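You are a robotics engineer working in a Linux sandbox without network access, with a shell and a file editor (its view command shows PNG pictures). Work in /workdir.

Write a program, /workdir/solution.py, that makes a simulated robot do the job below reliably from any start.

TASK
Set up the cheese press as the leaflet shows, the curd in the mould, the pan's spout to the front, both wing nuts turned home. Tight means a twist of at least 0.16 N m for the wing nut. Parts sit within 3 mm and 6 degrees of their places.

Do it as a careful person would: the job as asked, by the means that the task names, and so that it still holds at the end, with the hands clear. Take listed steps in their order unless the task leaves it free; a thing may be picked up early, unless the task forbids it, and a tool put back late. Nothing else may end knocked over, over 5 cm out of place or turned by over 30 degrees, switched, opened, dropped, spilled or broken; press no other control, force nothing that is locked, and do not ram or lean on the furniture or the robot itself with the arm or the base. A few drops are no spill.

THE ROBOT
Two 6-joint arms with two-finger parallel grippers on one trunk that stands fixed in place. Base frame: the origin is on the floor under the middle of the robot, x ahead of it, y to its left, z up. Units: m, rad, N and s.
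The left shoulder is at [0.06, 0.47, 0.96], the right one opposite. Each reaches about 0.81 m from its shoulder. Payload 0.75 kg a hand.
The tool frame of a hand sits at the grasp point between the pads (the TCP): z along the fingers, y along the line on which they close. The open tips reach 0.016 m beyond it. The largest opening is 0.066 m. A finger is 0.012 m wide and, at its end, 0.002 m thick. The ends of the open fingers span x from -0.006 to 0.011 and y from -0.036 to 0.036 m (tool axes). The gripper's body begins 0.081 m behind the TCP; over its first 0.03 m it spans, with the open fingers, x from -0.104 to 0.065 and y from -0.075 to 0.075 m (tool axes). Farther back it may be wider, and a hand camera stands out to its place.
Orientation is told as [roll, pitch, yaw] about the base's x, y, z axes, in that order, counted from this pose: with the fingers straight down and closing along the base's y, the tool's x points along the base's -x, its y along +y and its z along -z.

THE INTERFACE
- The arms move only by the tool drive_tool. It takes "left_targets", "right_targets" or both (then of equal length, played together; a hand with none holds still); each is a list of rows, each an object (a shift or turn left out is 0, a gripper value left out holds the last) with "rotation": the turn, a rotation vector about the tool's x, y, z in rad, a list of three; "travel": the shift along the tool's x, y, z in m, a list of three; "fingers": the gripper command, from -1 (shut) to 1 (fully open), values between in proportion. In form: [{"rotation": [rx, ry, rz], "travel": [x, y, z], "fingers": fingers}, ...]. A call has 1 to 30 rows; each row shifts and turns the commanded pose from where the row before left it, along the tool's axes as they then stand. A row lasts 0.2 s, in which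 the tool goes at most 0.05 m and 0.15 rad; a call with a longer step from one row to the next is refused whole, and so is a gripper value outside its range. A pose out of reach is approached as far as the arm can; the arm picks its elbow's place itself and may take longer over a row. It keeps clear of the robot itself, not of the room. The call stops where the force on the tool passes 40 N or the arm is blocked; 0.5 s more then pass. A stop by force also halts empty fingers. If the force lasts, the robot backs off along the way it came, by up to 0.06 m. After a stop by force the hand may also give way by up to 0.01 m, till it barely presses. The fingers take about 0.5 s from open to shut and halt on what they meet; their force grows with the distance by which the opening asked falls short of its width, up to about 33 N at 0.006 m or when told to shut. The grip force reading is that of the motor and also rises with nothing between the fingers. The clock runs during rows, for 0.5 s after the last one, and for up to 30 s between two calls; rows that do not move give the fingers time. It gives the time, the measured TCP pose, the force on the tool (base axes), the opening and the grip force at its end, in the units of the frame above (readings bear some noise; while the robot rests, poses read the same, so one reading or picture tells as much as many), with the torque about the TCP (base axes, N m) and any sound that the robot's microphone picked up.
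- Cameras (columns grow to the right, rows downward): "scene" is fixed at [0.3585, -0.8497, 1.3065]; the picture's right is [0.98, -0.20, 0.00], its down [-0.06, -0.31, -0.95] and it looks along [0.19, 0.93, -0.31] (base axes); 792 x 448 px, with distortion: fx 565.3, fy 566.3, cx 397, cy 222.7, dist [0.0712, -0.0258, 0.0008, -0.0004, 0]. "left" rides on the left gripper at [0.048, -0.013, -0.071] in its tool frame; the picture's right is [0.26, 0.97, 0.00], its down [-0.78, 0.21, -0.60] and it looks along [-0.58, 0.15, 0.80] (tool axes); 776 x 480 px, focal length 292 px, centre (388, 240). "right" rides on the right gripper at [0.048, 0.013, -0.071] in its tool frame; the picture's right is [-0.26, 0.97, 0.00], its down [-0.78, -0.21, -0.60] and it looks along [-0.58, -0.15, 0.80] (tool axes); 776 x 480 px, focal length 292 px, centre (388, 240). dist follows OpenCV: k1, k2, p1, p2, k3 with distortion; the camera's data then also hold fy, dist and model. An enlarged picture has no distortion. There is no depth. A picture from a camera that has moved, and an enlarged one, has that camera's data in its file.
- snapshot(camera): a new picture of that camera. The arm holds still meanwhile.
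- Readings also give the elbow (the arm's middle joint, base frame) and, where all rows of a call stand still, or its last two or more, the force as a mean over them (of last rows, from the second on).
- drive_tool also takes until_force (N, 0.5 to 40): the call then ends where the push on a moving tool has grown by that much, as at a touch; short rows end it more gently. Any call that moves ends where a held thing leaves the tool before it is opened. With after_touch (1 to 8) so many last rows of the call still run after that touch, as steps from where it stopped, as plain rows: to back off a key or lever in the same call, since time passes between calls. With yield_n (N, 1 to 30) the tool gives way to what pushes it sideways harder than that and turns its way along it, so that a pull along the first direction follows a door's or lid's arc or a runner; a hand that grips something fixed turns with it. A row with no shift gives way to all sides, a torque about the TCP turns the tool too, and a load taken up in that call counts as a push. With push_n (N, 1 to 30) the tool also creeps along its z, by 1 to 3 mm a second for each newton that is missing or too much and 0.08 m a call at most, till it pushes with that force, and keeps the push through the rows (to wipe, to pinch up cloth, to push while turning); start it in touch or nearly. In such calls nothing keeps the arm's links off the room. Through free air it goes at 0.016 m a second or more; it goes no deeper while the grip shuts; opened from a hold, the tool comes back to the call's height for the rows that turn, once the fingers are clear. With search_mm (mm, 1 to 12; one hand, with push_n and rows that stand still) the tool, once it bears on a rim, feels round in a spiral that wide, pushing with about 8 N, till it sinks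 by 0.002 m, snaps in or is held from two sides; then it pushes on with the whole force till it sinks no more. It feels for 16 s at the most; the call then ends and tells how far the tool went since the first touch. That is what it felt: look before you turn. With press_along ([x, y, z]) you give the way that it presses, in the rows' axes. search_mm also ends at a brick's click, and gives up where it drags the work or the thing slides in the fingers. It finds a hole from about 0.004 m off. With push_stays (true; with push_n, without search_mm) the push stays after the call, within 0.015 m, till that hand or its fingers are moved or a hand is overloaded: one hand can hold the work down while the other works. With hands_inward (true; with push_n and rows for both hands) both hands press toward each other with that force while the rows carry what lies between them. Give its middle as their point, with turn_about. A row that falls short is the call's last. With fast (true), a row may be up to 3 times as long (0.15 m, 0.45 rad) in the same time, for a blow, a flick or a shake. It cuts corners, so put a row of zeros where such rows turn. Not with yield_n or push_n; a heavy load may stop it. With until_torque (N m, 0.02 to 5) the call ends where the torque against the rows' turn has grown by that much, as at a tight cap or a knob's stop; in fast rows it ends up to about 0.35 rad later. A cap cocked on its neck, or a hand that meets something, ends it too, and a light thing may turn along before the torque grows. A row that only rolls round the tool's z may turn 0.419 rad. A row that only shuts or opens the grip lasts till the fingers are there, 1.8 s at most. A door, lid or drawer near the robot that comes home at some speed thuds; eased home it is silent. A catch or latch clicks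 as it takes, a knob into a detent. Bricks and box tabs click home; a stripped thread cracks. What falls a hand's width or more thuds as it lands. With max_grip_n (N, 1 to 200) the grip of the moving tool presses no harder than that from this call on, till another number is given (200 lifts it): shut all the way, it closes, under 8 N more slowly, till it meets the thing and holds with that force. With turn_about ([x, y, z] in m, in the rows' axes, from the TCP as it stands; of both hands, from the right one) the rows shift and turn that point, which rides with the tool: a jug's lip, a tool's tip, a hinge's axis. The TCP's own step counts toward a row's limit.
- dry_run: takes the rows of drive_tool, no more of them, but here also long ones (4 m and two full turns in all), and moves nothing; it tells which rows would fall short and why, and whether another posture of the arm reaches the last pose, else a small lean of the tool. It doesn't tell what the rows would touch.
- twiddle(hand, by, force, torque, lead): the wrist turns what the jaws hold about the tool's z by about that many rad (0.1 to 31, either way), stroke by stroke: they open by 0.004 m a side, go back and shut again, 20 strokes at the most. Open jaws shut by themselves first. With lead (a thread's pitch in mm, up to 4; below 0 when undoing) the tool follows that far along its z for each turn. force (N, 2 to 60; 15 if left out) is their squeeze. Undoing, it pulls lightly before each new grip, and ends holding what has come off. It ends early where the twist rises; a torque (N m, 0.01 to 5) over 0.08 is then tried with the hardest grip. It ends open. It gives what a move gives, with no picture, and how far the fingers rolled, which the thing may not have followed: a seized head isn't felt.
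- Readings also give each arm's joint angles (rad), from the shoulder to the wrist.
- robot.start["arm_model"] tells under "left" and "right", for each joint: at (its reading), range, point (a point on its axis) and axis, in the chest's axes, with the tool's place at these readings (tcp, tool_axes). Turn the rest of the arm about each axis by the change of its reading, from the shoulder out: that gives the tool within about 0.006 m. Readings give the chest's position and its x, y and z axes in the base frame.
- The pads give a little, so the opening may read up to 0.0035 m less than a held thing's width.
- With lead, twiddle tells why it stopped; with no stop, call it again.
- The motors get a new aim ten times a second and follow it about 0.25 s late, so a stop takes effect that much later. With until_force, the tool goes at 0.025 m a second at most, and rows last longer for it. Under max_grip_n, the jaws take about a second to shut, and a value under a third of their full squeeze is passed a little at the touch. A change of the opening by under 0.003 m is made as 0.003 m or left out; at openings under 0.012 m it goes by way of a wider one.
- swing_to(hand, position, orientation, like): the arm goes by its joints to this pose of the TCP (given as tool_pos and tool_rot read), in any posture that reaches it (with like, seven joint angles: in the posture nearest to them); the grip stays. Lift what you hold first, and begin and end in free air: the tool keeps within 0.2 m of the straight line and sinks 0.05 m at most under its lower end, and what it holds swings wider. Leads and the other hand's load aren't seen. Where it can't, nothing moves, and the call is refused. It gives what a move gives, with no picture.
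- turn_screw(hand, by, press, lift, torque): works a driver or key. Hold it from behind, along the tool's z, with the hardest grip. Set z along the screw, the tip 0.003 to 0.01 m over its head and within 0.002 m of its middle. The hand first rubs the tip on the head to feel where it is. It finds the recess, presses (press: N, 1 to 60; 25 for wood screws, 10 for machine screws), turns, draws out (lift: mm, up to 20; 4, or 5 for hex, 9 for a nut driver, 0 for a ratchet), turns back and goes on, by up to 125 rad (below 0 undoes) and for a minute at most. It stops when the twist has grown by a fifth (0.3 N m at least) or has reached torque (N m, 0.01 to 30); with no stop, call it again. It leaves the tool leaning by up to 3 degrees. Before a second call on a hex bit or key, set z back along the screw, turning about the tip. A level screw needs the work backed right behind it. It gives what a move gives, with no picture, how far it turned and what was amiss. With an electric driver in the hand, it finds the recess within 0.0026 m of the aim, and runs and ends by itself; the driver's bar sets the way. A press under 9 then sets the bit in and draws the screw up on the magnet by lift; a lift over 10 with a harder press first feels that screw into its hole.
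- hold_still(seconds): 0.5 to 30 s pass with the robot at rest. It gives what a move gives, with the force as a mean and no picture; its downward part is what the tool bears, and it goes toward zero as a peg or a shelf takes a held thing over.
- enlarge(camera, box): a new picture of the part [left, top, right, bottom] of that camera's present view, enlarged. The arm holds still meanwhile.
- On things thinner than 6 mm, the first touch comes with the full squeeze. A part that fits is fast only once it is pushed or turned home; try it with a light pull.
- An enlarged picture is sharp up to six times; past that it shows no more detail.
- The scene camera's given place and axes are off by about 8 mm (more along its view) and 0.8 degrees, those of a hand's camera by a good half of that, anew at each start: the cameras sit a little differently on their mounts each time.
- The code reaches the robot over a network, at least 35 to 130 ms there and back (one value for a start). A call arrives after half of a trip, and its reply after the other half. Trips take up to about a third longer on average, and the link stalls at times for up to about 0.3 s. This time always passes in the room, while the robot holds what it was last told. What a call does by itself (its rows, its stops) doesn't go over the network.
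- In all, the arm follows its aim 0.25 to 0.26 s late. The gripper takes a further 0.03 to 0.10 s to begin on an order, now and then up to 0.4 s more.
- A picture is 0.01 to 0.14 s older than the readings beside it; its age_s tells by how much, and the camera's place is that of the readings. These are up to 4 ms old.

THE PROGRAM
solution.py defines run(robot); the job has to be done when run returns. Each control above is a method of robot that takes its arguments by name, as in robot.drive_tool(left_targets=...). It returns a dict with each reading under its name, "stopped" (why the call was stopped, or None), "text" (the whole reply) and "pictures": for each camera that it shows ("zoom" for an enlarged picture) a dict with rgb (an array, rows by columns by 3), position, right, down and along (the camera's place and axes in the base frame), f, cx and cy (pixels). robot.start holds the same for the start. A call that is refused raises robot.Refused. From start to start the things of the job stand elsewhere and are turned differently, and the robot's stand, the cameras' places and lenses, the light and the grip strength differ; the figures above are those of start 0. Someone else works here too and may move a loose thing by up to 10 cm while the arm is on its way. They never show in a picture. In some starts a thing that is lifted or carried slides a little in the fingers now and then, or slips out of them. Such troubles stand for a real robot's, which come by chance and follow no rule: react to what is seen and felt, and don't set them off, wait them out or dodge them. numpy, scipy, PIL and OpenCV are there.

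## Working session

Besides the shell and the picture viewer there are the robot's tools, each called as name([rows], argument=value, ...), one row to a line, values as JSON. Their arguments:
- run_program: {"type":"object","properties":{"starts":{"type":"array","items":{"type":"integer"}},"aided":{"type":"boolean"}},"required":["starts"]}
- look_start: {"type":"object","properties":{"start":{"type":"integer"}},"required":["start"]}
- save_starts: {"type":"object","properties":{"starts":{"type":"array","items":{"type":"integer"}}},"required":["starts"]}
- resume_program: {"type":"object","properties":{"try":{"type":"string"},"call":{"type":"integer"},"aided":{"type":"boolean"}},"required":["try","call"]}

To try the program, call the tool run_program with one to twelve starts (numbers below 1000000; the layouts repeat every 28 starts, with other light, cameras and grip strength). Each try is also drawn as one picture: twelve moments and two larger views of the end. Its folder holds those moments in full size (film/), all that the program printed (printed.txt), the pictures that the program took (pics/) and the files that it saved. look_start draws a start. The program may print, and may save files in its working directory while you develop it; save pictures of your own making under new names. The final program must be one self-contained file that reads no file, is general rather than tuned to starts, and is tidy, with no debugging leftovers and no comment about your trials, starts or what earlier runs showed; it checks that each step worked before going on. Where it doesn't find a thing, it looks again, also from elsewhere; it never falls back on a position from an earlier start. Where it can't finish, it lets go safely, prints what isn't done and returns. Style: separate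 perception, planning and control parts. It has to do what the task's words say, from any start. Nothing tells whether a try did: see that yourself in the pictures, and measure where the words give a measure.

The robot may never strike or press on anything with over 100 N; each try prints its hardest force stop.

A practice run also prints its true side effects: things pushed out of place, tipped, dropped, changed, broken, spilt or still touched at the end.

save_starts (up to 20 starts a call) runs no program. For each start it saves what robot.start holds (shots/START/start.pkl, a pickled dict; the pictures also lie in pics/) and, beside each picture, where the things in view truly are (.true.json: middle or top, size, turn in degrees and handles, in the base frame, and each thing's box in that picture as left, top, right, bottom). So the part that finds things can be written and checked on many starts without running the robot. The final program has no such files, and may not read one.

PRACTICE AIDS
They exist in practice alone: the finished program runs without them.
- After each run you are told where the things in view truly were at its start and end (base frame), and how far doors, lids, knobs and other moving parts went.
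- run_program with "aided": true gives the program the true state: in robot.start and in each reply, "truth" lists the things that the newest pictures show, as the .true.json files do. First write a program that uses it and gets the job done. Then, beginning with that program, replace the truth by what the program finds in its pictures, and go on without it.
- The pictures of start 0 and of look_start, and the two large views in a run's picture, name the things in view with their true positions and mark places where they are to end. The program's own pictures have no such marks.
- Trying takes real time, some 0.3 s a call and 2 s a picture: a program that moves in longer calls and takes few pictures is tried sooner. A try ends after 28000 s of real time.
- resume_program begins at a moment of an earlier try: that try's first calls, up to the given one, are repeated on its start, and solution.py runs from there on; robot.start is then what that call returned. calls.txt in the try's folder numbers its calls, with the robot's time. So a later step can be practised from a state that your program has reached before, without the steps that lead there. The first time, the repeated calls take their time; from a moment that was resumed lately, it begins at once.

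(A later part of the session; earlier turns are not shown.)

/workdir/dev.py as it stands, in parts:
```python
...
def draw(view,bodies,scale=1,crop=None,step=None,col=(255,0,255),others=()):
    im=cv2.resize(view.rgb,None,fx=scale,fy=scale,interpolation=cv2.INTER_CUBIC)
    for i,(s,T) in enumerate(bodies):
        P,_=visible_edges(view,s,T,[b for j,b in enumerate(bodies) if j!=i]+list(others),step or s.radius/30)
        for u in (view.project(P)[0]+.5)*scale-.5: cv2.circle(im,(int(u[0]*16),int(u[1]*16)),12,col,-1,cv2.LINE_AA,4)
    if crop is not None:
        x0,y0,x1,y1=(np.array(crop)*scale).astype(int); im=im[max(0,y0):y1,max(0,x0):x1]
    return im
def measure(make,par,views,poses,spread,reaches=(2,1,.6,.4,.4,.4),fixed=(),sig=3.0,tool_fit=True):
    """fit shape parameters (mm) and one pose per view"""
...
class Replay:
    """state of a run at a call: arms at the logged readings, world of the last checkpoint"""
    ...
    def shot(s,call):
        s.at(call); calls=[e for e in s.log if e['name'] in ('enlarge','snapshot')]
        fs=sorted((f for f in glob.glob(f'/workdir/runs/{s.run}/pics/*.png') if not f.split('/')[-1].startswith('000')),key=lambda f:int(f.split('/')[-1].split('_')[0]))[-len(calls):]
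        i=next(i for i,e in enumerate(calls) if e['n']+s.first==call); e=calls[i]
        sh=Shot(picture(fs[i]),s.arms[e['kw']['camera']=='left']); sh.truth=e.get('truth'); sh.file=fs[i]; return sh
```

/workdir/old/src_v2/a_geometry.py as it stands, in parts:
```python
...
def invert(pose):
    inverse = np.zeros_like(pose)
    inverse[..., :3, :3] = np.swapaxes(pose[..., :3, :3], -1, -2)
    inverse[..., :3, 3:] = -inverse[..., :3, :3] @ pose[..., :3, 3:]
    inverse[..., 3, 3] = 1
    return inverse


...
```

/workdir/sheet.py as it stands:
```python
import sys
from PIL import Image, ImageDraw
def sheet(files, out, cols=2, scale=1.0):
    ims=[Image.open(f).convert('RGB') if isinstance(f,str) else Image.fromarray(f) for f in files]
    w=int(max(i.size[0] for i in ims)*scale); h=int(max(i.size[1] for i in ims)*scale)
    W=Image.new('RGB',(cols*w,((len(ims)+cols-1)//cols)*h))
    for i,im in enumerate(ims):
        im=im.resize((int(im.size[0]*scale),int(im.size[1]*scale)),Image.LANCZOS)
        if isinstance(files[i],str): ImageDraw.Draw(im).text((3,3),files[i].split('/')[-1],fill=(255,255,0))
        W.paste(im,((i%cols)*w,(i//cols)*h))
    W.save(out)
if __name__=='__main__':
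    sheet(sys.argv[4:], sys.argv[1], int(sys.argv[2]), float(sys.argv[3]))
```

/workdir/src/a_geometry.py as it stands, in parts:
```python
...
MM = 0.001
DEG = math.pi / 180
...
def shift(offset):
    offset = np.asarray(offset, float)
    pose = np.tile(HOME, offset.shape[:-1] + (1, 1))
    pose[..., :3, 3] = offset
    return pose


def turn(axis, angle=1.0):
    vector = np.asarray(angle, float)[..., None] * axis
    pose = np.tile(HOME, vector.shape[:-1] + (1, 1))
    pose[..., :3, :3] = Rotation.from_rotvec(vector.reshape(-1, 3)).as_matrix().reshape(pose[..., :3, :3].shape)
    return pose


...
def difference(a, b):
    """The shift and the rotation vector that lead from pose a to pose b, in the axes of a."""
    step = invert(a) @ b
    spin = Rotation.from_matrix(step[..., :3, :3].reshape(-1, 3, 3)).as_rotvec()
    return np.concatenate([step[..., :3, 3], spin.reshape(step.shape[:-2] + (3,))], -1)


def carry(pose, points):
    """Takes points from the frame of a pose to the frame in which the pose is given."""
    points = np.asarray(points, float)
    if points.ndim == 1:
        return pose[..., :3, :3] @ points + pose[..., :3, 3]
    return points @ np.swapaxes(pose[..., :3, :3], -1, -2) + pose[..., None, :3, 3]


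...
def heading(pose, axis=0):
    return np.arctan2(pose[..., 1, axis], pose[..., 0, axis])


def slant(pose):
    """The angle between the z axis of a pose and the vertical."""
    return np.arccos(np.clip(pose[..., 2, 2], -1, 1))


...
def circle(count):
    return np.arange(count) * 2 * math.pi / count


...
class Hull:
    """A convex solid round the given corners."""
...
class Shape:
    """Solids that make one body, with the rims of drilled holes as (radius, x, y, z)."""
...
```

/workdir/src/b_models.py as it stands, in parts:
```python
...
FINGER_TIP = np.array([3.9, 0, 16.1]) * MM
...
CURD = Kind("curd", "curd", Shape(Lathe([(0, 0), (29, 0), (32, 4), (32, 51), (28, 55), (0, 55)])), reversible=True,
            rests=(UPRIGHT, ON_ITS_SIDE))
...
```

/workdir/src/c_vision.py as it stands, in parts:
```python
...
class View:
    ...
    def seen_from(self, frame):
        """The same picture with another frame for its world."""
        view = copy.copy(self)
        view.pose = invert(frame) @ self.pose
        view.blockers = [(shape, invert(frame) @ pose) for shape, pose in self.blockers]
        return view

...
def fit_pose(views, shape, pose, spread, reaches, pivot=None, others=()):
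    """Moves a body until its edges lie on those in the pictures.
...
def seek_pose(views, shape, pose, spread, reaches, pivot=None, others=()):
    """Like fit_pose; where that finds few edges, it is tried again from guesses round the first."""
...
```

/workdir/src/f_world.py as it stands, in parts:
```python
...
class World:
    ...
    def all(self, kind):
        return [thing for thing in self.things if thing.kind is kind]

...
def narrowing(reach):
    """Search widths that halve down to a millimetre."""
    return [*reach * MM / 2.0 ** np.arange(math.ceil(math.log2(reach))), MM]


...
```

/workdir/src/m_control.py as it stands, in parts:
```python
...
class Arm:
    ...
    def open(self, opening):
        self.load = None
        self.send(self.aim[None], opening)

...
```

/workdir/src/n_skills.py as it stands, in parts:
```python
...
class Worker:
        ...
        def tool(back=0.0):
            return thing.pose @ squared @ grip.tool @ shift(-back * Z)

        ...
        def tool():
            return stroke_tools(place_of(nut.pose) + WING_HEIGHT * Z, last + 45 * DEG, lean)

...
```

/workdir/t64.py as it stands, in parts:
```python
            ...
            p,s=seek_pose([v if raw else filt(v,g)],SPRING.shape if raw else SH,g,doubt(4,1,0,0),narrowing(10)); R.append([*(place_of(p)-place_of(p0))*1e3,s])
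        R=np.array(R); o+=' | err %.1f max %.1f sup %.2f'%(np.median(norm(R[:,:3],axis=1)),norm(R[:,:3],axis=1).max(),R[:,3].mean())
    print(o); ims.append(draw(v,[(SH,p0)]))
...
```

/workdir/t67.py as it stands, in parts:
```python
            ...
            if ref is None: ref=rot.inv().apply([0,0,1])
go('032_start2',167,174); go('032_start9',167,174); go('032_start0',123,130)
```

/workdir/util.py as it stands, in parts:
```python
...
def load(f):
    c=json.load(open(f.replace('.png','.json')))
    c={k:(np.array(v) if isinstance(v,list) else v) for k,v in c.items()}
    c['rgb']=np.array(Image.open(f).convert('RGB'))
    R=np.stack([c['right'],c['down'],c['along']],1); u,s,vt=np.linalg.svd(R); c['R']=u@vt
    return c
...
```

```bash
cd /workdir; cat src/c_vision.py
```

```text
# ======================================================================================
# PERCEPTION
# ======================================================================================

class View:
    """A picture and the pose of the camera that took it."""

    def __init__(self, picture, pose):
        self.rgb = np.ascontiguousarray(picture["rgb"], np.uint8)
        self.focal, self.centre = picture["f"], np.array([picture["cx"], picture["cy"]]) - PIXEL_CENTRE
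        self.size = np.array(self.rgb.shape[1::-1])
        self.pose = pose
        self.blockers = []
        self._blurred = {}

    @property
    def eye(self):
        return place_of(self.pose)

    def seen_from(self, frame):
        """The same picture with another frame for its world."""
        view = copy.copy(self)
        view.pose = invert(frame) @ self.pose
        view.blockers = [(shape, invert(frame) @ pose) for shape, pose in self.blockers]
        return view

    def behind(self, *bodies):
        view = copy.copy(self)
        view.blockers = [*self.blockers, *bodies]
        return view

    def repainted(self, rgb):
        view = copy.copy(self)
        view.rgb, view._blurred = np.uint8(rgb), {}
        return view

    def project(self, points):
        local = carry(invert(self.pose), points)
        depth = np.maximum(local[..., 2], 1e-3)
        return local[..., :2] / depth[..., None] * self.focal + self.centre, depth

    def rays(self, pixels):
        flat = (pixels - self.centre) / self.focal
        return np.concatenate([flat, np.ones_like(flat[..., :1])], -1) @ self.pose[:3, :3].T

    def on_level(self, pixels, height):
        rays = self.rays(pixels)
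        return self.eye + rays * (height - self.eye[2]) / np.minimum(rays[..., 2:], -1e-3)

    def frames(self, pixels, margin=2):
        return ((pixels >= margin) & (pixels < self.size - 1 - margin)).all(-1)

    def shows(self, points, bodies=()):
        """Which points lie in the picture with neither the fingers nor a body in front."""
        pixels, depth = self.project(points)
        shown = self.frames(pixels) & (depth > NEAREST_SHOWN)
        for shape, pose in itertools.chain(self.blockers, bodies):
            if shown.any():
                eye = carry(invert(pose), self.eye)
                rays = (points[shown] - self.eye) @ pose[:3, :3]
                shown[shown] = shape.entry(eye, rays) > 1 - 0.6 * MM / norm(rays, axis=1)
        return shown

    def colours(self, pixels, blur=1.0):
        """The colours at a table of pixels."""
        level = max(0, round(2 * math.log2(blur)))
        if level not in self._blurred:
            self._blurred[level] = cv2.GaussianBlur(np.float32(self.rgb), (0, 0), 0.7 * 2 ** (level / 2))
        return cv2.remap(self._blurred[level], np.float32(pixels), None, cv2.INTER_LINEAR,
                         borderMode=cv2.BORDER_REPLICATE)


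def blank_view(pose):
    """What a hand camera would frame from a pose."""
    return View({"rgb": np.zeros((*PICTURE_SIZE[::-1], 3), np.uint8), "f": FOCAL_LENGTH,
                 "cx": PICTURE_SIZE[0] / 2, "cy": PICTURE_SIZE[1] / 2}, pose)


TONES = np.float32([[0.2, 0.3, 0.1], [1.5, -1.5, 0], [0, 1.2, -1.2]]).T
PIXEL_CENTRE, NEAREST_SHOWN = 0.5, 0.04


def coil_outlines(views, pose):
    """Where views show a spring's coils from the side: copies in which their stripes make up a solid cylinder."""
    for view in views:
        ends, depth = view.project(carry(pose, np.outer([0, SPRING.shape.high[2]], Z)))
        pitch, scale = (ends[1] - ends[0]) / 8, view.focal / depth.mean() * MM
        if max(8, 2.8 * scale) < norm(pitch) < 100:
            blur = max(0.7, 0.15 * scale)
            grey = np.log(cv2.GaussianBlur(np.float32(view.rgb).mean(2), (0, 0), blur) + 20)
            stripes = np.float32(abs(np.dstack(np.gradient(grey)[::-1]) @ unit(pitch)) * blur)
            for operation, length in ((cv2.MORPH_CLOSE, 0.6), (cv2.MORPH_OPEN, 1.25)):
                half = np.int32(np.rint(length * pitch))
                line = cv2.line(np.zeros(2 * abs(half[::-1]) + 1, np.uint8), abs(half) - half, abs(half) + half, 1)
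                stripes = cv2.morphologyEx(stripes, operation, line)
            yield view.repainted(np.dstack([255 * stripes ** 2 / (stripes ** 2 + 0.01)] * 3))


# ---- Fitting a shape's edges to pictures ----------------------------------------------

@dataclass
class EdgeTrace:
    """Contrast across the expected edges of a body, sampled along their normals."""
    gain: np.ndarray
    stride: np.ndarray
    contrast: np.ndarray
    weight: np.ndarray

    SAMPLES = 9

    def peaks(self):
        """Where contrast peaks (in strides off the expected edge), and how strongly."""
        before, here, after = self.contrast[:, :-2], self.contrast[:, 1:-1], self.contrast[:, 2:]
        peak = (here > before) & (here >= after)
        offset = np.where(peak, 0.5 * (before - after) / np.minimum(before - 2 * here + after, -1e-9), 0)
        return np.arange(1 - self.SAMPLES, self.SAMPLES) + offset, peak * here ** 2 / (here ** 2 + 0.05 ** 2)


def visible_edges(view, shape, pose, others=(), step=None):
    eye = carry(invert(pose), view.eye)
    step = step or min(shape.radius / 20, max(0.1, norm(eye - shape.centre) - shape.radius) * 12 / view.focal)
    points, directions = shape.edges(eye, step)
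    points, directions = carry(pose, points), directions @ pose[:3, :3].T
    shown = view.shows(points, [(shape, pose), *others])
    return points[shown], directions[shown]


def trace_edges(view, points, directions, pivot, reach):
    pixels, depth = view.project(points)
    tangent = view.project(points + 0.1 * MM * directions)[0] - pixels
    weight = np.minimum(1, norm(tangent, axis=1) * depth / (0.1 * MM * view.focal))
    tangent = unit(tangent)
    normal = tangent[:, ::-1] * [1, -1]
    stride = max(0.7, reach * view.focal / np.median(depth) / (EdgeTrace.SAMPLES - 1))
    across = np.arange(-EdgeTrace.SAMPLES - 1, EdgeTrace.SAMPLES + 2) * stride
    table = pixels[:, None] + across[:, None] * normal[:, None]
    colours = np.array([view.colours(table + k * max(1.5, stride) * tangent[:, None], stride) for k in (-1, 0, 1)])
    left, middle, right = colours / np.exp(np.log(colours[1] + 20).mean(1, keepdims=True)) @ TONES
    mean = (left + middle + right) / 3
    contrast = norm(mean[:, 2:] - mean[:, :-2], axis=2) - 0.5 * norm(left - right, axis=2)[:, 1:-1]
    local = np.c_[normal * view.focal, -(normal * (pixels - view.centre)).sum(1)] / depth[:, None]
    pull = local @ view.pose[:3, :3].T / stride
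    gain = np.c_[pull, np.cross(points - place_of(pivot), pull)].reshape(-1, 2, 3) @ pivot[:3, :3]
    return EdgeTrace(gain.reshape(-1, 6), stride * depth / view.focal, np.maximum(contrast, 0), weight)


def trace_body(views, shape, pose, pivot, reach, others=(), step=None):
    traces = []
    for view in views:
        points, directions = visible_edges(view, shape, pose, others, step)
        if len(points) > 5:
            traces.append(vars(trace_edges(view, points, directions, pivot, reach)).values())
    return EdgeTrace(*joined(traces)) if traces else None


def matched_edges(trace, step, tolerance):
    """For each point the offset of the most likely edge, and the trust in it."""
    offsets, strength = trace.peaks()
    likelihood = strength * np.exp(-0.5 * ((offsets - (trace.gain @ step)[:, None]) / tolerance) ** 2)
    best = likelihood.argmax(1)[:, None]
    return np.take_along_axis(offsets, best, 1)[:, 0], np.take_along_axis(likelihood, best, 1)[:, 0] * trace.weight


def best_jump(trace, spread):
    """The one of many trial steps that lays the most edges on contrast."""
    limit = np.minimum(2.5 * spread, (trace.SAMPLES - 1) / np.maximum(np.percentile(abs(trace.gain), 90, axis=0), 1e-9))
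    trials = np.random.default_rng(0).uniform(-1, 1, (1200, 6)) * limit
    trials[:400] *= np.linspace(0, 1, 400)[:, None]
    keep = slice(None, None, 1 + len(trace.gain) // 600)
    worth = np.pad(trace.contrast[keep] / (trace.contrast[keep] + 0.1) * trace.weight[keep, None], ((0, 0), (1, 1)))
    column = np.clip(np.rint(trials @ trace.gain[keep].T) + trace.SAMPLES + 1, 0, worth.shape[1] - 1).astype(int)
    return trials[worth[np.arange(len(worth)), column].sum(1).argmax()]


def fit_pose(views, shape, pose, spread, reaches, pivot=None, others=()):
    """Moves a body until its edges lie on those in the pictures.

    The spread tells how far off the pose may be along and about the axes of the pivot; the reaches how
    far edges are looked for, round by round. Returns the pose and the share of edges that were found.
    """
    pivot = shift(carry(pose, shape.centre)) if pivot is None else pivot
    spread, held = np.maximum(spread, 1e-6), invert(pivot) @ pose
    total, support = np.zeros(6), 0.0
    if shape is SPRING.shape:
        views = [*coil_outlines(views, pose), *views]
    for number, reach in enumerate(reaches):
        moved = pivot @ nudge(total)
        trace = trace_body(views, shape, moved @ held, moved, reach, others)
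        if trace is None:
            return pose, 0.0
        step = best_jump(trace, spread) if number == 0 else np.zeros(6)
        for tolerance in (2.5, 2.0, 1.5, 1.2, 1.0):
            offset, trust = matched_edges(trace, step, tolerance)
            weighted = trace.gain.T * trust * min(60 / len(trust), 0.4)
            step = np.linalg.solve(weighted @ trace.gain + np.diag(spread ** -2), weighted @ offset - total / spread ** 2)
        total = difference(pivot, moved @ nudge(step))
        support = matched_edges(trace, step, 1.2)[1].sum() / trace.weight.sum()
    fitted = pivot @ nudge(total) @ held
    return fitted @ turn(Z, -difference(pose, fitted)[5] * shape.is_round), support


def seek_pose(views, shape, pose, spread, reaches, pivot=None, others=()):
    """Like fit_pose; where that finds few edges, it is tried again from guesses round the first."""
    best = fit_pose(views, shape, pose, spread, reaches, pivot, others)
    if best[1] < 0.5 and reaches[0] > 5 * MM:
        pivot = shift(carry(pose, shape.centre)) if pivot is None else pivot
        for step in np.random.default_rng(0).choice([-1.5, 0, 1.5], (8, 6)) * spread:
            guess = pivot @ nudge(step) @ invert(pivot)
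            other = fit_pose(views, shape, guess @ pose, spread, reaches, guess @ pivot, others)
            best = other if other[1] > best[1] + 0.04 else best
    return best
```

```bash
cd /workdir; sed -n '90,140p' dev.py; python3 - <<'E'
import pickle
L=pickle.load(open('/workdir/runs/032_start2/log.pkl','rb'))
print([ (e['n'],e['name']) for e in L if e['name']=='enlarge' and 160<e['n']<190]); print([k for k in L[175].keys()])
E
```

```text
        for j,k in enumerate(names): par[k]+=st[j]
        for i in range(nv):
            piv=shift(carry(poses[i],s.centre)); d=st[len(names)+6*i:][:6]; tot[i]+=d; poses[i]=piv@nudge(d)@invert(piv)@poses[i]
    sd=np.sqrt(np.diag(np.linalg.inv(H)))
    print(' '.join(f'{k}={par[k]:.2f}({sd[j]:.2f})' for j,k in enumerate(names)),'support %.2f'%t.mean())
    return par,poses
KIND={'press base':'base','drip pan':'pan','draining grid':'grid','cheese mould':'mould','wrapped curd':'curd','follower disc':'follower','pusher block':'pusher','pressure bar':'bar','press spring':'spring','spring washer':'washer','wing nut':'nut','press parts board':'board','dairy board':'board'}
def survey_run(s): return ('010' if s<6 else '013' if s<17 else '019')+'_start%d'%s
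def all_truth(s):
    T={}
    for c in ('scene','left','right'):
        f=f'/workdir/shots/{s%28}/pics/000_{c}.true.json'
        if os.path.exists(f):
            for t in json.load(open(f))['things']:
                if t['name'] in KIND: T[(t['name'],tuple(t['centre']))]=t
    return list(T.values())
KINDS={k.name:k for k in (BASE,PAN,GRID,MOULD,CURD,FOLLOWER,PUSHER,BAR,SPRING,WASHER,NUT,BOARD)}
SHAPES={n:k.shape for n,k in KINDS.items()}

def load_world(s):
    h,things,fx,bd,fr,sd=pickle.load(open('/workdir/old/w%d.pkl'%s,'rb')); W=World(h); W.things=[Thing(KINDS[n],T) for n,T in things]
    W.fixtures=[(RESTS,fx),(STAKES,fx)]; W.backdrop=bd; W.front=fr; W.side=sd; W.chart=Chart(*WORKPLACE,Survey.CELL); return W
class Replay:
    """state of a run at a call: arms at the logged readings, world of the last checkpoint"""
    def __init__(s,run,call):
        s.run=run; s.log=pickle.load(open(f"/workdir/runs/{run}/log.pkl","rb")); start=int(run.split('start')[-1])
        n=max(k for k in (int(f.split('_')[-1][:-4]) for f in glob.glob(f'/workdir/runs/{run}/state_*.pkl')) if k<=call)
        d=pickle.load(open(f'/workdir/runs/{run}/state_{n}.pkl','rb')); rb=FakeRobot(start); s.arms=[Arm(rb,k) for k in ('right','left')]
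        for a,(o,m) in zip(s.arms,d['cal']): a.offsets,a.mount=o,m
        W=s.world=World(d['h']); W.things=[Thing(KINDS[n],T) for n,T in d['things']]; W.fixtures=[(RESTS,d['fx']),(STAKES,d['fx'])]; W.front,W.side=d['front'],d['side']
        W.chart=Chart(*WORKPLACE,Survey.CELL); sh=W.chart.spots.shape[:2]; f=np.unpackbits(d['bd'])[:sh[0]*sh[1]].reshape(sh)
        W.backdrop=(distance_transform_edt(1-f)-distance_transform_edt(f))*W.chart.cell; W.seated={STEPS[i]:W.things[j] for i,j in d['seated']}
        first=int(open(f'/workdir/runs/{run}/log.txt').readline()[1:].split()[0]); s.first=first-2 if first>8 else 0
        s.at(call)
    def at(s,call):
        for e in s.log:
            if e['n']+s.first<=call and 'left_tool_pos' in e:
                for a in s.arms: a.note(e)
    def shot(s,call):
        s.at(call); calls=[e for e in s.log if e['name'] in ('enlarge','snapshot')]
        fs=sorted((f for f in glob.glob(f'/workdir/runs/{s.run}/pics/*.png') if not f.split('/')[-1].startswith('000')),key=lambda f:int(f.split('/')[-1].split('_')[0]))[-len(calls):]
        i=next(i for i,e in enumerate(calls) if e['n']+s.first==call); e=calls[i]
        sh=Shot(picture(fs[i]),s.arms[e['kw']['camera']=='left']); sh.truth=e.get('truth'); sh.file=fs[i]; return sh
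[(163, 'enlarge'), (165, 'enlarge'), (170, 'enlarge'), (172, 'enlarge'), (176, 'enlarge'), (184, 'enlarge'), (189, 'enlarge')]
['stopped', 'text', '1.53 times; it has an f, cx and cy of its own', 'truth', 'pictures', 'n', 'name', 'kw', 'real', 'wall']
```

```bash
cd /workdir; cat > t68.py <<'E'
from dev import *
fs=[]
for run,calls in (('032_start2',(170,172,176,184)),('032_start0',(126,137))):
    r=Replay(run,calls[0])
    for c in calls: fs.append(r.shot(c).file)
sheet(fs,'o.png',3,0.6)
E
python3 t68.py
```

```text
(no output)
```

View /workdir/o.png

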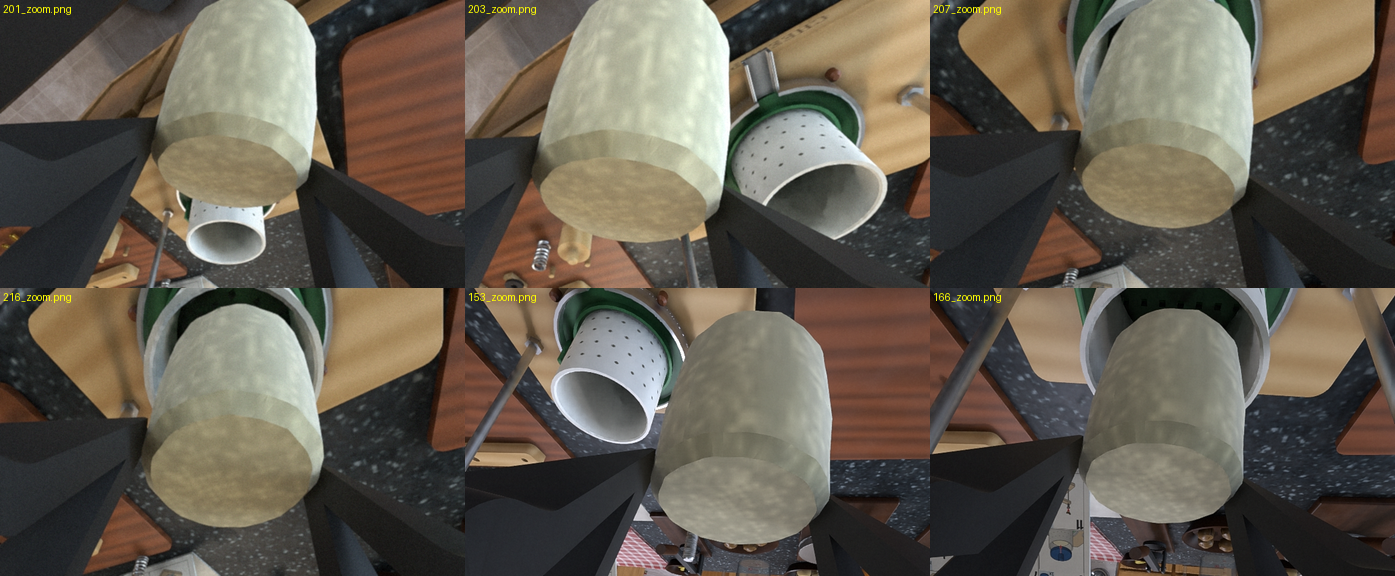

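```bash
cd /workdir; sed -n '1,329p' src/a_geometry.py
```

```text
"""Sets up the cheese press as its leaflet shows.

The file has these parts:
  GEOMETRY    poses, the arms' kinematics and the shapes of the hand and of the parts
  PERCEPTION  calibration of the arms and cameras, finding and measuring the parts
  PLANNING    grasps, regrasps, free paths and a working place for the press
  CONTROL     precise moves of the soft arms
  THE JOB     the leaflet's steps, each checked before the next

Lengths are in metres, but in millimetres in the tables of shapes. A pose is a 4 x 4 matrix.
"""
import contextlib
import copy
import functools
import itertools
import math
from dataclasses import dataclass, field

import cv2
import numpy as np
from numpy.linalg import inv as invert
from numpy.linalg import norm
from scipy.ndimage import distance_transform_edt, map_coordinates
from scipy.sparse import csr_matrix
from scipy.sparse.csgraph import dijkstra
from scipy.spatial import ConvexHull
from scipy.spatial.distance import cdist
from scipy.spatial.transform import Rotation

# ======================================================================================
# GEOMETRY
# ======================================================================================

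MM = 0.001
DEG = math.pi / 180
X, Y, Z = np.eye(3)
HOME = np.eye(4)


class Trouble(Exception):
    """A step did not work."""


def unit(v):
    return v / np.maximum(norm(v, axis=-1, keepdims=True), 1e-12)


def wrap(angle, period=2 * math.pi):
    return (angle + period / 2) % period - period / 2


def shift(offset):
    offset = np.asarray(offset, float)
    pose = np.tile(HOME, offset.shape[:-1] + (1, 1))
    pose[..., :3, 3] = offset
    return pose


def turn(axis, angle=1.0):
    vector = np.asarray(angle, float)[..., None] * axis
    pose = np.tile(HOME, vector.shape[:-1] + (1, 1))
    pose[..., :3, :3] = Rotation.from_rotvec(vector.reshape(-1, 3)).as_matrix().reshape(pose[..., :3, :3].shape)
    return pose


def nudge(step):
    """The pose of a shift and a rotation vector."""
    return shift(step[..., :3]) @ turn(step[..., 3:])


def difference(a, b):
    """The shift and the rotation vector that lead from pose a to pose b, in the axes of a."""
    step = invert(a) @ b
    spin = Rotation.from_matrix(step[..., :3, :3].reshape(-1, 3, 3)).as_rotvec()
    return np.concatenate([step[..., :3, 3], spin.reshape(step.shape[:-2] + (3,))], -1)


def carry(pose, points):
    """Takes points from the frame of a pose to the frame in which the pose is given."""
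    points = np.asarray(points, float)
    if points.ndim == 1:
        return pose[..., :3, :3] @ points + pose[..., :3, 3]
    return points @ np.swapaxes(pose[..., :3, :3], -1, -2) + pose[..., None, :3, 3]


def place_of(pose):
    return pose[..., :3, 3]


def heading(pose, axis=0):
    return np.arctan2(pose[..., 1, axis], pose[..., 0, axis])


def slant(pose):
    """The angle between the z axis of a pose and the vertical."""
    return np.arccos(np.clip(pose[..., 2, 2], -1, 1))


def levelled(pose):
    return shift(place_of(pose)) @ turn(Z, heading(pose))


def leaning(azimuth, lean, spin=0.0):
    """A hand whose fingers point down, lean toward an azimuth and are spun about their length."""
    return turn(Z, azimuth) @ turn(Y, math.pi - np.asarray(lean)) @ turn(Z, spin)


def combinations(*values):
    return [grid.ravel() for grid in np.meshgrid(*values, indexing="ij")]


def circle(count):
    return np.arange(count) * 2 * math.pi / count


# ---- Kinematics: waist, shoulder, elbow, forearm roll, wrist bend, wrist roll ----------

UPPER_ARM = np.array([0.05955, 0.0, 0.3])
FOREARM = 0.3
WRIST_TO_TCP = 0.1997
JOINT_RANGE = np.array([[-3.054, -1.815, 0.035, -3.054, -1.832, -3.054],
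                        [3.054, 1.221, 3.106, 3.054, 2.199, 3.054]])


def link_poses(shoulder, q):
    """The poses of the upper arm, the forearm, the wrist and the tool."""
    upper = shift(shoulder) @ turn(Z, q[..., 0]) @ turn(Y, q[..., 1])
    fore = upper @ shift(UPPER_ARM) @ turn(Y, q[..., 2])
    wrist = fore @ shift(FOREARM * Z) @ turn(Z, q[..., 3]) @ turn(Y, q[..., 4])
    return upper, fore, wrist, wrist @ turn(Z, q[..., 5]) @ shift(WRIST_TO_TCP * Z)


def tool_pose(shoulder, q):
    return link_poses(shoulder, q)[3]


def joint_angles(shoulder, tool):
    """The posture with the elbow up that gives a tool pose; NaN where it is out of reach."""
    wrist = place_of(tool) - WRIST_TO_TCP * tool[..., :3, 2] - shoulder
    upper, crook = norm(UPPER_ARM), math.atan2(UPPER_ARM[0], UPPER_ARM[2])
    cosine = ((wrist ** 2).sum(-1) - upper ** 2 - FOREARM ** 2) / (2 * upper * FOREARM)
    bend = np.arccos(np.clip(cosine, -1, 1))
    waist = np.arctan2(wrist[..., 1], wrist[..., 0])
    lift = (np.arctan2(norm(wrist[..., :2], axis=-1), wrist[..., 2]) - crook
            - np.arctan2(FOREARM * np.sin(bend), upper + FOREARM * np.cos(bend)))
    rest = invert(turn(Z, waist) @ turn(Y, lift + bend + crook)) @ tool
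    q = np.stack([waist, lift, bend + crook, np.arctan2(rest[..., 1, 2], rest[..., 0, 2]),
                  slant(rest), np.arctan2(rest[..., 2, 1], -rest[..., 2, 0])], -1)
    return np.where((abs(cosine) < 1)[..., None], q, np.nan)


# ---- Solids: each tells its edges, what it hides and how far points are from it --------

def along_lines(starts, ends, step):
    """Points along line segments, and the direction at each."""
    counts = np.maximum(1, np.round(norm(ends - starts, axis=1) / step)).astype(int)
    line = np.repeat(np.arange(len(starts)), counts)
    share = (np.arange(len(line)) - np.repeat(np.cumsum(counts) - counts, counts) + 0.5) / counts[line]
    return starts[line] + share[:, None] * (ends - starts)[line], unit(ends - starts)[line]


def along_ring(radius, centre, step):
    angle = circle(max(12, round(2 * math.pi * radius / step)))
    outward = np.stack([np.cos(angle), np.sin(angle), 0 * angle], 1)
    return centre + radius * outward, np.cross(Z, outward)


def joined(pieces):
    return tuple(np.concatenate(column) for column in zip(*pieces))


class Lathe:
    """A solid turned about an upright axis; the profile lists (r, z) anticlockwise."""
    CELL = 0.25 * MM

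    def __init__(self, profile, at=(0, 0, 0)):
        self.a = np.array(profile, float) * MM
        self.b = np.roll(self.a, -1, axis=0)
        self.table_start = np.array([0, self.a[:, 1].min() - 0.03])
        self.at = np.array(at, float) * MM
        self.corners = np.concatenate([along_ring(r, self.at + z * Z, 1)[0] for r, z in self.a])

    def edges(self, eye, step):
        pieces = [along_ring(r, self.at + z * Z, step) for r, z in self.a if r > 0]
        eye = eye - self.at
        for (r0, z0), (r1, z1) in zip(self.a, self.b):
            if z1 - z0 > 2 * MM and r0 + r1 > 0:
                cosine = (r0 + (r1 - r0) * (eye[2] - z0) / (z1 - z0)) / max(norm(eye[:2]), 1e-9)
                if abs(cosine) < 1:
                    angle = math.atan2(eye[1], eye[0]) + np.array([-1, 1]) * math.acos(cosine)
                    out = np.stack([np.cos(angle), np.sin(angle), 0 * angle], 1)
                    pieces.append(along_lines(self.at + r0 * out + z0 * Z, self.at + r1 * out + z1 * Z, step))
        return joined(pieces)

    def skin(self, step):
        """Points all over the surface."""
        profile = np.r_[self.a, along_lines(self.a, self.b, step)[0]]
        return np.concatenate([along_ring(r, self.at + z * Z, step)[0] for r, z in profile if r > 0])

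    def entry(self, eye, rays):
        """The multiple of each ray at which it first meets the solid."""
        eye = eye - self.at
        (r0, z0), (r1, z1) = self.a.T[:, :, None], self.b.T[:, :, None]
        rise, flare = np.where(z1 == z0, 1e-7, z1 - z0), r1 - r0
        u0, u1 = r0 * rise + flare * (eye[2] - z0), flare * rays[:, 2]
        a = rise ** 2 * (rays[:, :2] ** 2).sum(1) - u1 ** 2
        b = rise ** 2 * (rays[:, :2] @ eye[:2]) - u0 * u1
        c = rise ** 2 * (eye[:2] @ eye[:2]) - u0 ** 2
        with np.errstate(all="ignore"):
            t = (np.array([-1, 1])[:, None, None] * np.sqrt(b * b - a * c) - b) / a
            t = np.where(z1 == z0, (z0 - eye[2]) / rays[:, 2], t)
            r = np.hypot(eye[0] + t * rays[:, 0], eye[1] + t * rays[:, 1])
            share = ((r - r0) * flare + (eye[2] + t * rays[:, 2] - z0) * rise) / (flare ** 2 + rise ** 2)
            return np.where((t > 0) & (share >= 0) & (share <= 1) & (r0 + r1 > 0), t, np.inf).min((0, 1))

    def table(self):
        """Signed distances from the profile, by radius and height."""
        inside = np.zeros(np.int32((self.a.max(0) - self.table_start + 0.03) / self.CELL), np.uint8)
        cv2.fillPoly(inside, [np.int32(np.rint((self.a - self.table_start)[:, ::-1] / self.CELL))], 1)
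        return np.float32(distance_transform_edt(1 - inside) - distance_transform_edt(inside)) * self.CELL

    def distance(self, points):
        x, y, z = (points - self.at).T
        row, column = np.sqrt(x * x + y * y) / self.CELL, (z - self.table_start[1]) / self.CELL
        i, j = np.minimum(row, len(self.table) - 1), column.clip(0, self.table.shape[1] - 1)
        return self.table[np.int32(i + 0.5), np.int32(j + 0.5)] + np.sqrt((row - i) ** 2 + (column - j) ** 2) * self.CELL


class Hull:
    """A convex solid round the given corners."""

    def __init__(self, corners):
        self.corners = np.array(corners, float) * MM
        hull = ConvexHull(self.corners)
        self.planes = np.unique(hull.equations.round(7), axis=0)
        ends, normals = [], []
        for face, neighbours in enumerate(hull.neighbors):
            for corner, other in enumerate(neighbours):
                pair = hull.equations[[face, other], :3]
                if other > face and pair[0] @ pair[1] < 0.9999:
                    ends.append(self.corners[np.delete(hull.simplices[face], corner)])
                    normals.append(pair)
        self.ends, self.normals = np.array(ends), np.array(normals)
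        self.sharp = (self.normals[:, 0] * self.normals[:, 1]).sum(1) < math.cos(50 * DEG)

    def edges(self, eye, step):
        facing = np.einsum("efi,ei->ef", self.normals, eye - self.ends[:, 0]) > 0
        shown = (facing[:, 0] != facing[:, 1]) | (facing[:, 0] & self.sharp)
        return along_lines(self.ends[shown, 0], self.ends[shown, 1], step)

    def skin(self, step):
        spans = zip(self.corners.min(0), self.corners.max(0))
        grid = np.stack(combinations(*[np.arange(low + step / 2, high, step) for low, high in spans]), 1)
        heights = grid @ self.planes[:, :3].T + self.planes[:, 3]
        near = (heights < 0).all(1)[:, None] & (heights > -step)
        faces = (grid[:, None] - heights[..., None] * self.planes[:, :3])[near]
        faces = faces[self.distance(faces) < 1e-6]
        return np.r_[self.corners, along_lines(self.ends[:, 0], self.ends[:, 1], step)[0], faces]

    def entry(self, eye, rays):
        speed = self.planes[:, :3] @ rays.T
        t = -(self.planes @ np.append(eye, 1))[:, None] / np.where(speed == 0, 1e-12, speed)
        first, last = np.where(speed < 0, t, 0).max(0), np.where(speed >= 0, t, np.inf).min(0)
        return np.where(first < last, first, np.inf)

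    def distance(self, points):
        return (self.planes[:, :3] @ points.T + self.planes[:, 3:]).max(0)


def box(xs, ys, zs):
    return Hull(list(itertools.product(xs, ys, zs)))


def slab(length, width, z0, z1, rounding):
    arc = [(length / 2 - rounding * (1 - math.cos(a)), width / 2 - rounding * (1 - math.sin(a)))
           for a in np.linspace(0, math.pi / 2, 4)]
    return Hull([(x * i, y * j, z) for x, y in arc for i in (-1, 1) for j in (-1, 1) for z in (z0, z1)])


class Placed:
    """A solid or a shape at a pose."""

    def __init__(self, shape, pose):
        self.shape, self.pose, self.inverse = shape, pose, invert(pose)
        self.corners = carry(pose, shape.corners)

    def edges(self, eye, step):
        points, directions = self.shape.edges(carry(self.inverse, eye), step)
        return carry(self.pose, points), directions @ self.pose[:3, :3].T

    def entry(self, eye, rays):
        return self.shape.entry(carry(self.inverse, eye), rays @ self.pose[:3, :3])

    def distance(self, points):
        return self.shape.distance(carry(self.inverse, points))


class Shape:
    """Solids that make one body, with the rims of drilled holes as (radius, x, y, z)."""

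    def __init__(self, *solids, holes=()):
        self.solids, self.holes = solids, np.array(holes, float) * MM
        self.corners = np.concatenate([solid.corners for solid in solids])
        self.low, self.high = self.corners.min(0), self.corners.max(0)
        self.centre = (self.low + self.high) / 2
        self.radius = norm(self.corners - self.centre, axis=1).max()
        self.is_round = len(solids) == 1 and isinstance(solids[0], Lathe)

    def edges(self, eye, step):
        return joined([solid.edges(eye, step) for solid in self.solids]
                      + [along_ring(hole[0], hole[1:], step) for hole in self.holes])

    def entry(self, eye, rays):
        first = np.full(len(rays), np.inf)
        near = norm(np.cross(unit(rays), self.centre - eye), axis=1) < self.radius
        if near.any():
            first[near] = np.min([solid.entry(eye, rays[near]) for solid in self.solids], 0)
        return first

    def distance(self, points):
        return np.min([solid.distance(points) for solid in self.solids], 0)

    def skin(self, step):
        return np.concatenate([solid.skin(step) for solid in self.solids])

    def hull(self):
        return Hull(self.corners / MM)
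```

```bash
cd /workdir; cat > t69.py <<'E'
from dev import *
def make(i,a,b,h,r):
    ang=circle(32); pts=[(k*a*math.cos(t),k*b*math.sin(t),z) for k,z in ((1-r/32,0),(1,4),(1,h-4),(1-4/32,h)) for t in ang]
    return Shape(Hull(pts))
ims=[]
for run,c0,calls in (('032_start2',167,(170,172,176,184)),('032_start0',123,(126,128,137)),('032_start9',167,(170,172,177))):
    r=Replay(run,c0); arm=r.arms[1]; curd=r.world.all(CURD)[0]
    T=shift([*carry(arm.tool,FINGER_TIP-5*MM*Z)[:2],r.world.height+0.01])@turn(Z,heading(arm.tool,1)-math.pi/2)
    held=invert(arm.tool)@T
    for c in calls:
        sh=r.shot(c); v=sh.seen_from(sh.tool); pivot=shift(FINGER_TIP-4*MM*Z); sc=np.repeat([MM,DEG],3)
        b=arm.opening*500+0.5
        s=make(0,32,b,55,3)
        p,sup=seek_pose([v],s,held,sc*[4,1,4,2,12,0],narrowing(10),pivot)
        par,ps=measure(make,dict(a=32,b=b,h=55,r=3),[v],[p],sc*[1,1,1,2,3,0.01],reaches=(3,2,1,1))
        t=[t for t in sh.truth if 'curd' in t['name']]
        print(run,c,'w %.1f'%(arm.opening*1e3),'sup %.2f'%sup,'tilt %.0f'%(slant(sh.tool@p)/DEG),'%.0f'%(slant(sh.tool@ps[0])/DEG),'true',t and t[0].get('tilt'),(difference(held,p)[:3]*1e3))
        ims.append(draw(v,[(s,p)]))
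sheet(ims[:9],'o.png',3,0.6)
E
python3 t69.py
```

```text
no jac a
no jac b
no jac h
no jac r
no jac a
no jac b
no jac h
no jac r
no jac a
no jac b
no jac h
no jac r
no jac a
no jac b
no jac h
no jac r
a=32.00(3.00) b=28.70(3.00) h=55.00(3.00) r=3.00(3.00) support 0.35
032_start2 170 w 56.4 sup 0.46 tilt 20 20 true 24 [-14.51   1.54  -0.28]
no jac a
no jac b
no jac h
no jac r
no jac a
no jac b
no jac h
no jac r
no jac a
no jac b
no jac h
no jac r
no jac a
no jac b
no jac h
no jac r
a=32.00(3.00) b=28.70(3.00) h=55.00(3.00) r=3.00(3.00) support 0.33
032_start2 172 w 56.4 sup 0.42 tilt 21 21 true 25 [-15.19   1.3   -0.66]
no jac a
no jac b
no jac r
no jac a
no jac b
no jac r
no jac a
no jac b
no jac r
no jac a
no jac b
no jac r
a=32.00(3.00) b=28.65(3.00) h=55.33(0.28) r=3.00(3.00) support 0.42
032_start2 176 w 56.3 sup 0.49 tilt 18 19 true 22 [-13.85   1.36  -0.84]
no jac a
no jac b
no jac h
no jac r
no jac a
no jac b
no jac h
no jac r
no jac a
no jac b
no jac h
no jac r
no jac a
no jac b
no jac h
no jac r
a=32.00(3.00) b=29.65(3.00) h=55.00(3.00) r=3.00(3.00) support 0.40
032_start2 184 w 58.3 sup 0.53 tilt 8 8 true 10 [-4.78 -0.01 -1.71]
no jac a
no jac b
no jac r
no jac a
no jac b
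no jac h
no jac r
no jac a
no jac b
no jac r
no jac a
no jac b
no jac r
a=32.00(3.00) b=28.90(3.00) h=55.94(0.23) r=3.00(3.00) support 0.42
032_start0 126 w 56.8 sup 0.51 tilt 3 3 true 1 [ 2.09  1.06 -2.25]
no jac a
no jac b
no jac r
no jac a
no jac b
no jac h
no jac r
no jac a
no jac b
no jac r
no jac a
no jac b
no jac r
a=32.00(3.00) b=28.90(3.00) h=56.03(0.26) r=3.00(3.00) support 0.39
032_start0 128 w 56.8 sup 0.48 tilt 3 3 true 1 [ 1.99  1.08 -2.27]
no jac a
no jac b
no jac r
no jac a
no jac b
no jac r
no jac a
no jac b
no jac r
no jac a
no jac b
no jac h
no jac r
a=32.00(3.00) b=28.90(3.00) h=55.00(3.00) r=3.00(3.00) support 0.45
032_start0 137 w 56.8 sup 0.54 tilt 4 3 true 1 [ 1.78  1.06 -2.12]
no jac a
no jac b
no jac r
no jac a
no jac b
no jac h
no jac r
no jac a
no jac b
no jac r
no jac a
no jac b
no jac r
a=32.00(3.00) b=29.40(3.00) h=56.04(0.32) r=3.00(3.00) support 0.36
032_start9 170 w 57.8 sup 0.47 tilt 3 3 true 0 [ 0.78  0.66 -2.47]
no jac a
no jac b
no jac r
no jac a
no jac b
no jac r
no jac a
no jac b
no jac r
no jac a
no jac b
no jac r
a=32.00(3.00) b=29.35(3.00) h=55.67(0.19) r=3.00(3.00) support 0.46
032_start9 172 w 57.7 sup 0.56 tilt 11 11 true 13 [-8.62  0.63 -3.62]
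no jac a
no jac b
no jac r
no jac a
no jac b
no jac h
no jac r
no jac a
no jac b
no jac r
no jac a
no jac b
no jac r
a=32.00(3.00) b=28.90(3.00) h=56.08(0.20) r=3.00(3.00) support 0.45
032_start9 177 w 56.8 sup 0.55 tilt 10 11 true 12 [-8.62  0.61 -3.62]
```

View /workdir/o.png

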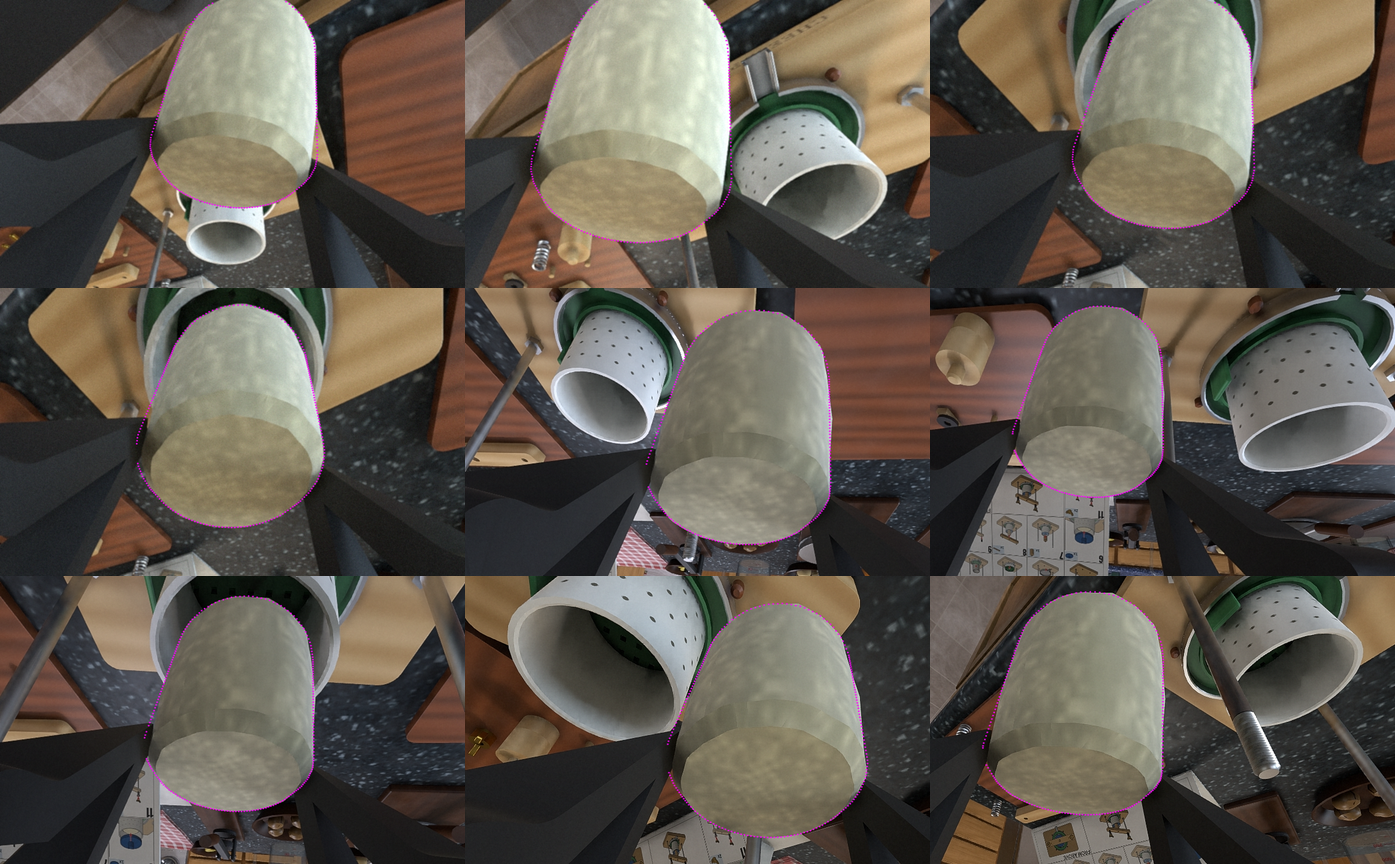

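```bash
cd /workdir; cat > t69.py <<'E'
from dev import *
def make(a,b0,b1,h,r=3):
    ang=circle(24); pts=[(k*a*math.cos(t),k*(b0+(b1-b0)*z/h)*math.sin(t),z) for k,z in ((1-r/32,0),(1,4),(1,h-4),(1-4/32,h)) for t in ang]
    return Shape(Hull(pts))
cases=[]
for run,c0,calls in (('032_start2',167,(176,184)),('032_start0',123,(126,137)),('032_start9',167,(170,177))):
    r=Replay(run,c0); arm=r.arms[1]
    T=shift([*carry(arm.tool,FINGER_TIP-5*MM*Z)[:2],r.world.height+0.01])@turn(Z,heading(arm.tool,1)-math.pi/2)
    held=invert(arm.tool)@T
    for c in calls:
        sh=r.shot(c); v=sh.seen_from(sh.tool); pivot=shift(FINGER_TIP-4*MM*Z); sc=np.repeat([MM,DEG],3)
        p,sup=seek_pose([v],make(32,29,29,55),held,sc*[4,1,4,2,12,0],narrowing(10),pivot)
        t=[t for t in sh.truth if 'curd' in t['name']][0]['tilt']
        cases.append((v,p,held,arm.opening*500,sh.tool,t))
def score(a,k0,d1,h,show=False):
    S=[];E=[]
    for v,p,held,b,tool,t in cases:
        s=make(a,b+k0*(32-b),b+d1,h); q,sup=fit_pose([v],s,p,sc*[2,1,2,2,4,0],narrowing(3),pivot); S.append(sup)
        E.append(np.r_[slant(tool@q)/DEG-t,difference(held,q)[1:3]*1e3])
    print(a,k0,d1,h,'%.3f'%np.mean(S),np.array(E)[:,0].round(0),np.array(E)[:,1:].mean(0))
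for a in (31,32,33):
    for k0,d1 in ((0,0),(0,-1),(.3,-1),(.6,-1),(.3,-2),(-.3,-1)):
        score(a,k0,d1,55)
for h in (53,54,56,57): score(32,.3,-1,h)
E
python3 t69.py
```

```text
31 0 0 55 0.476 [-3. -1.  3.  3.  2. -2.] [ 0.6  -1.04]
31 0 -1 55 0.503 [-2. -1.  1.  1.  0. -1.] [ 0.13 -0.42]
31 0.3 -1 55 0.480 [-2. -1.  0.  0.  1. -1.] [-0.01 -0.48]
31 0.6 -1 55 0.478 [-2. -2. -1. -0.  0.  0.] [-0.08 -0.61]
31 0.3 -2 55 0.352 [-5. -3.  4.  6.  3.  1.] [0.96 0.28]
31 -0.3 -1 55 0.523 [-1. -1. -0. -0.  0. -0.] [-0.37 -0.07]
32 0 0 55 0.530 [-1. -0.  1.  1.  0. -1.] [ 0.26 -1.57]
32 0 -1 55 0.426 [-2. -2.  0.  0.  1. -1.] [ 0.15 -1.02]
32 0.3 -1 55 0.382 [-3. -2.  1.  1.  1. -3.] [ 0.65 -1.31]
32 0.6 -1 55 0.418 [-0. -2.  0.  0.  1.  1.] [ 0.38 -0.99]
32 0.3 -2 55 0.364 [ 0.  1.  5.  3.  3. -5.] [ 0.45 -0.76]
32 -0.3 -1 55 0.427 [-0. -1.  0. -0.  1.  2.] [-0.32 -0.43]
33 0 0 55 0.518 [ 0. -0. -0. -0.  1.  0.] [ 0.16 -2.09]
33 0 -1 55 0.354 [-3. -3.  2.  2.  2.  1.] [ 0.14 -1.45]
33 0.3 -1 55 0.389 [-5. -4.  3.  4.  3. -3.] [ 0.63 -1.66]
33 0.6 -1 55 0.342 [-4. -3.  4.  6.  3.  2.] [ 1.08 -1.95]
33 0.3 -2 55 0.355 [-8.  1.  6.  2.  4.  2.] [ 0.49 -0.91]
33 -0.3 -1 55 0.387 [1. 3. 2. 3. 2. 2.] [-0.6  -0.62]
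32 0.3 -1 53 0.484 [-1. -0.  0. -0.  1.  1.] [0.12 1.37]
32 0.3 -1 54 0.433 [-2. -1. -0. -0.  1.  0.] [0.23 0.11]
32 0.3 -1 56 0.401 [-4. -2.  3.  3.  2. -3.] [ 0.78 -2.16]
32 0.3 -1 57 0.406 [-5. -3.  4.  3.  3. -4.] [ 0.86 -3.17]
```

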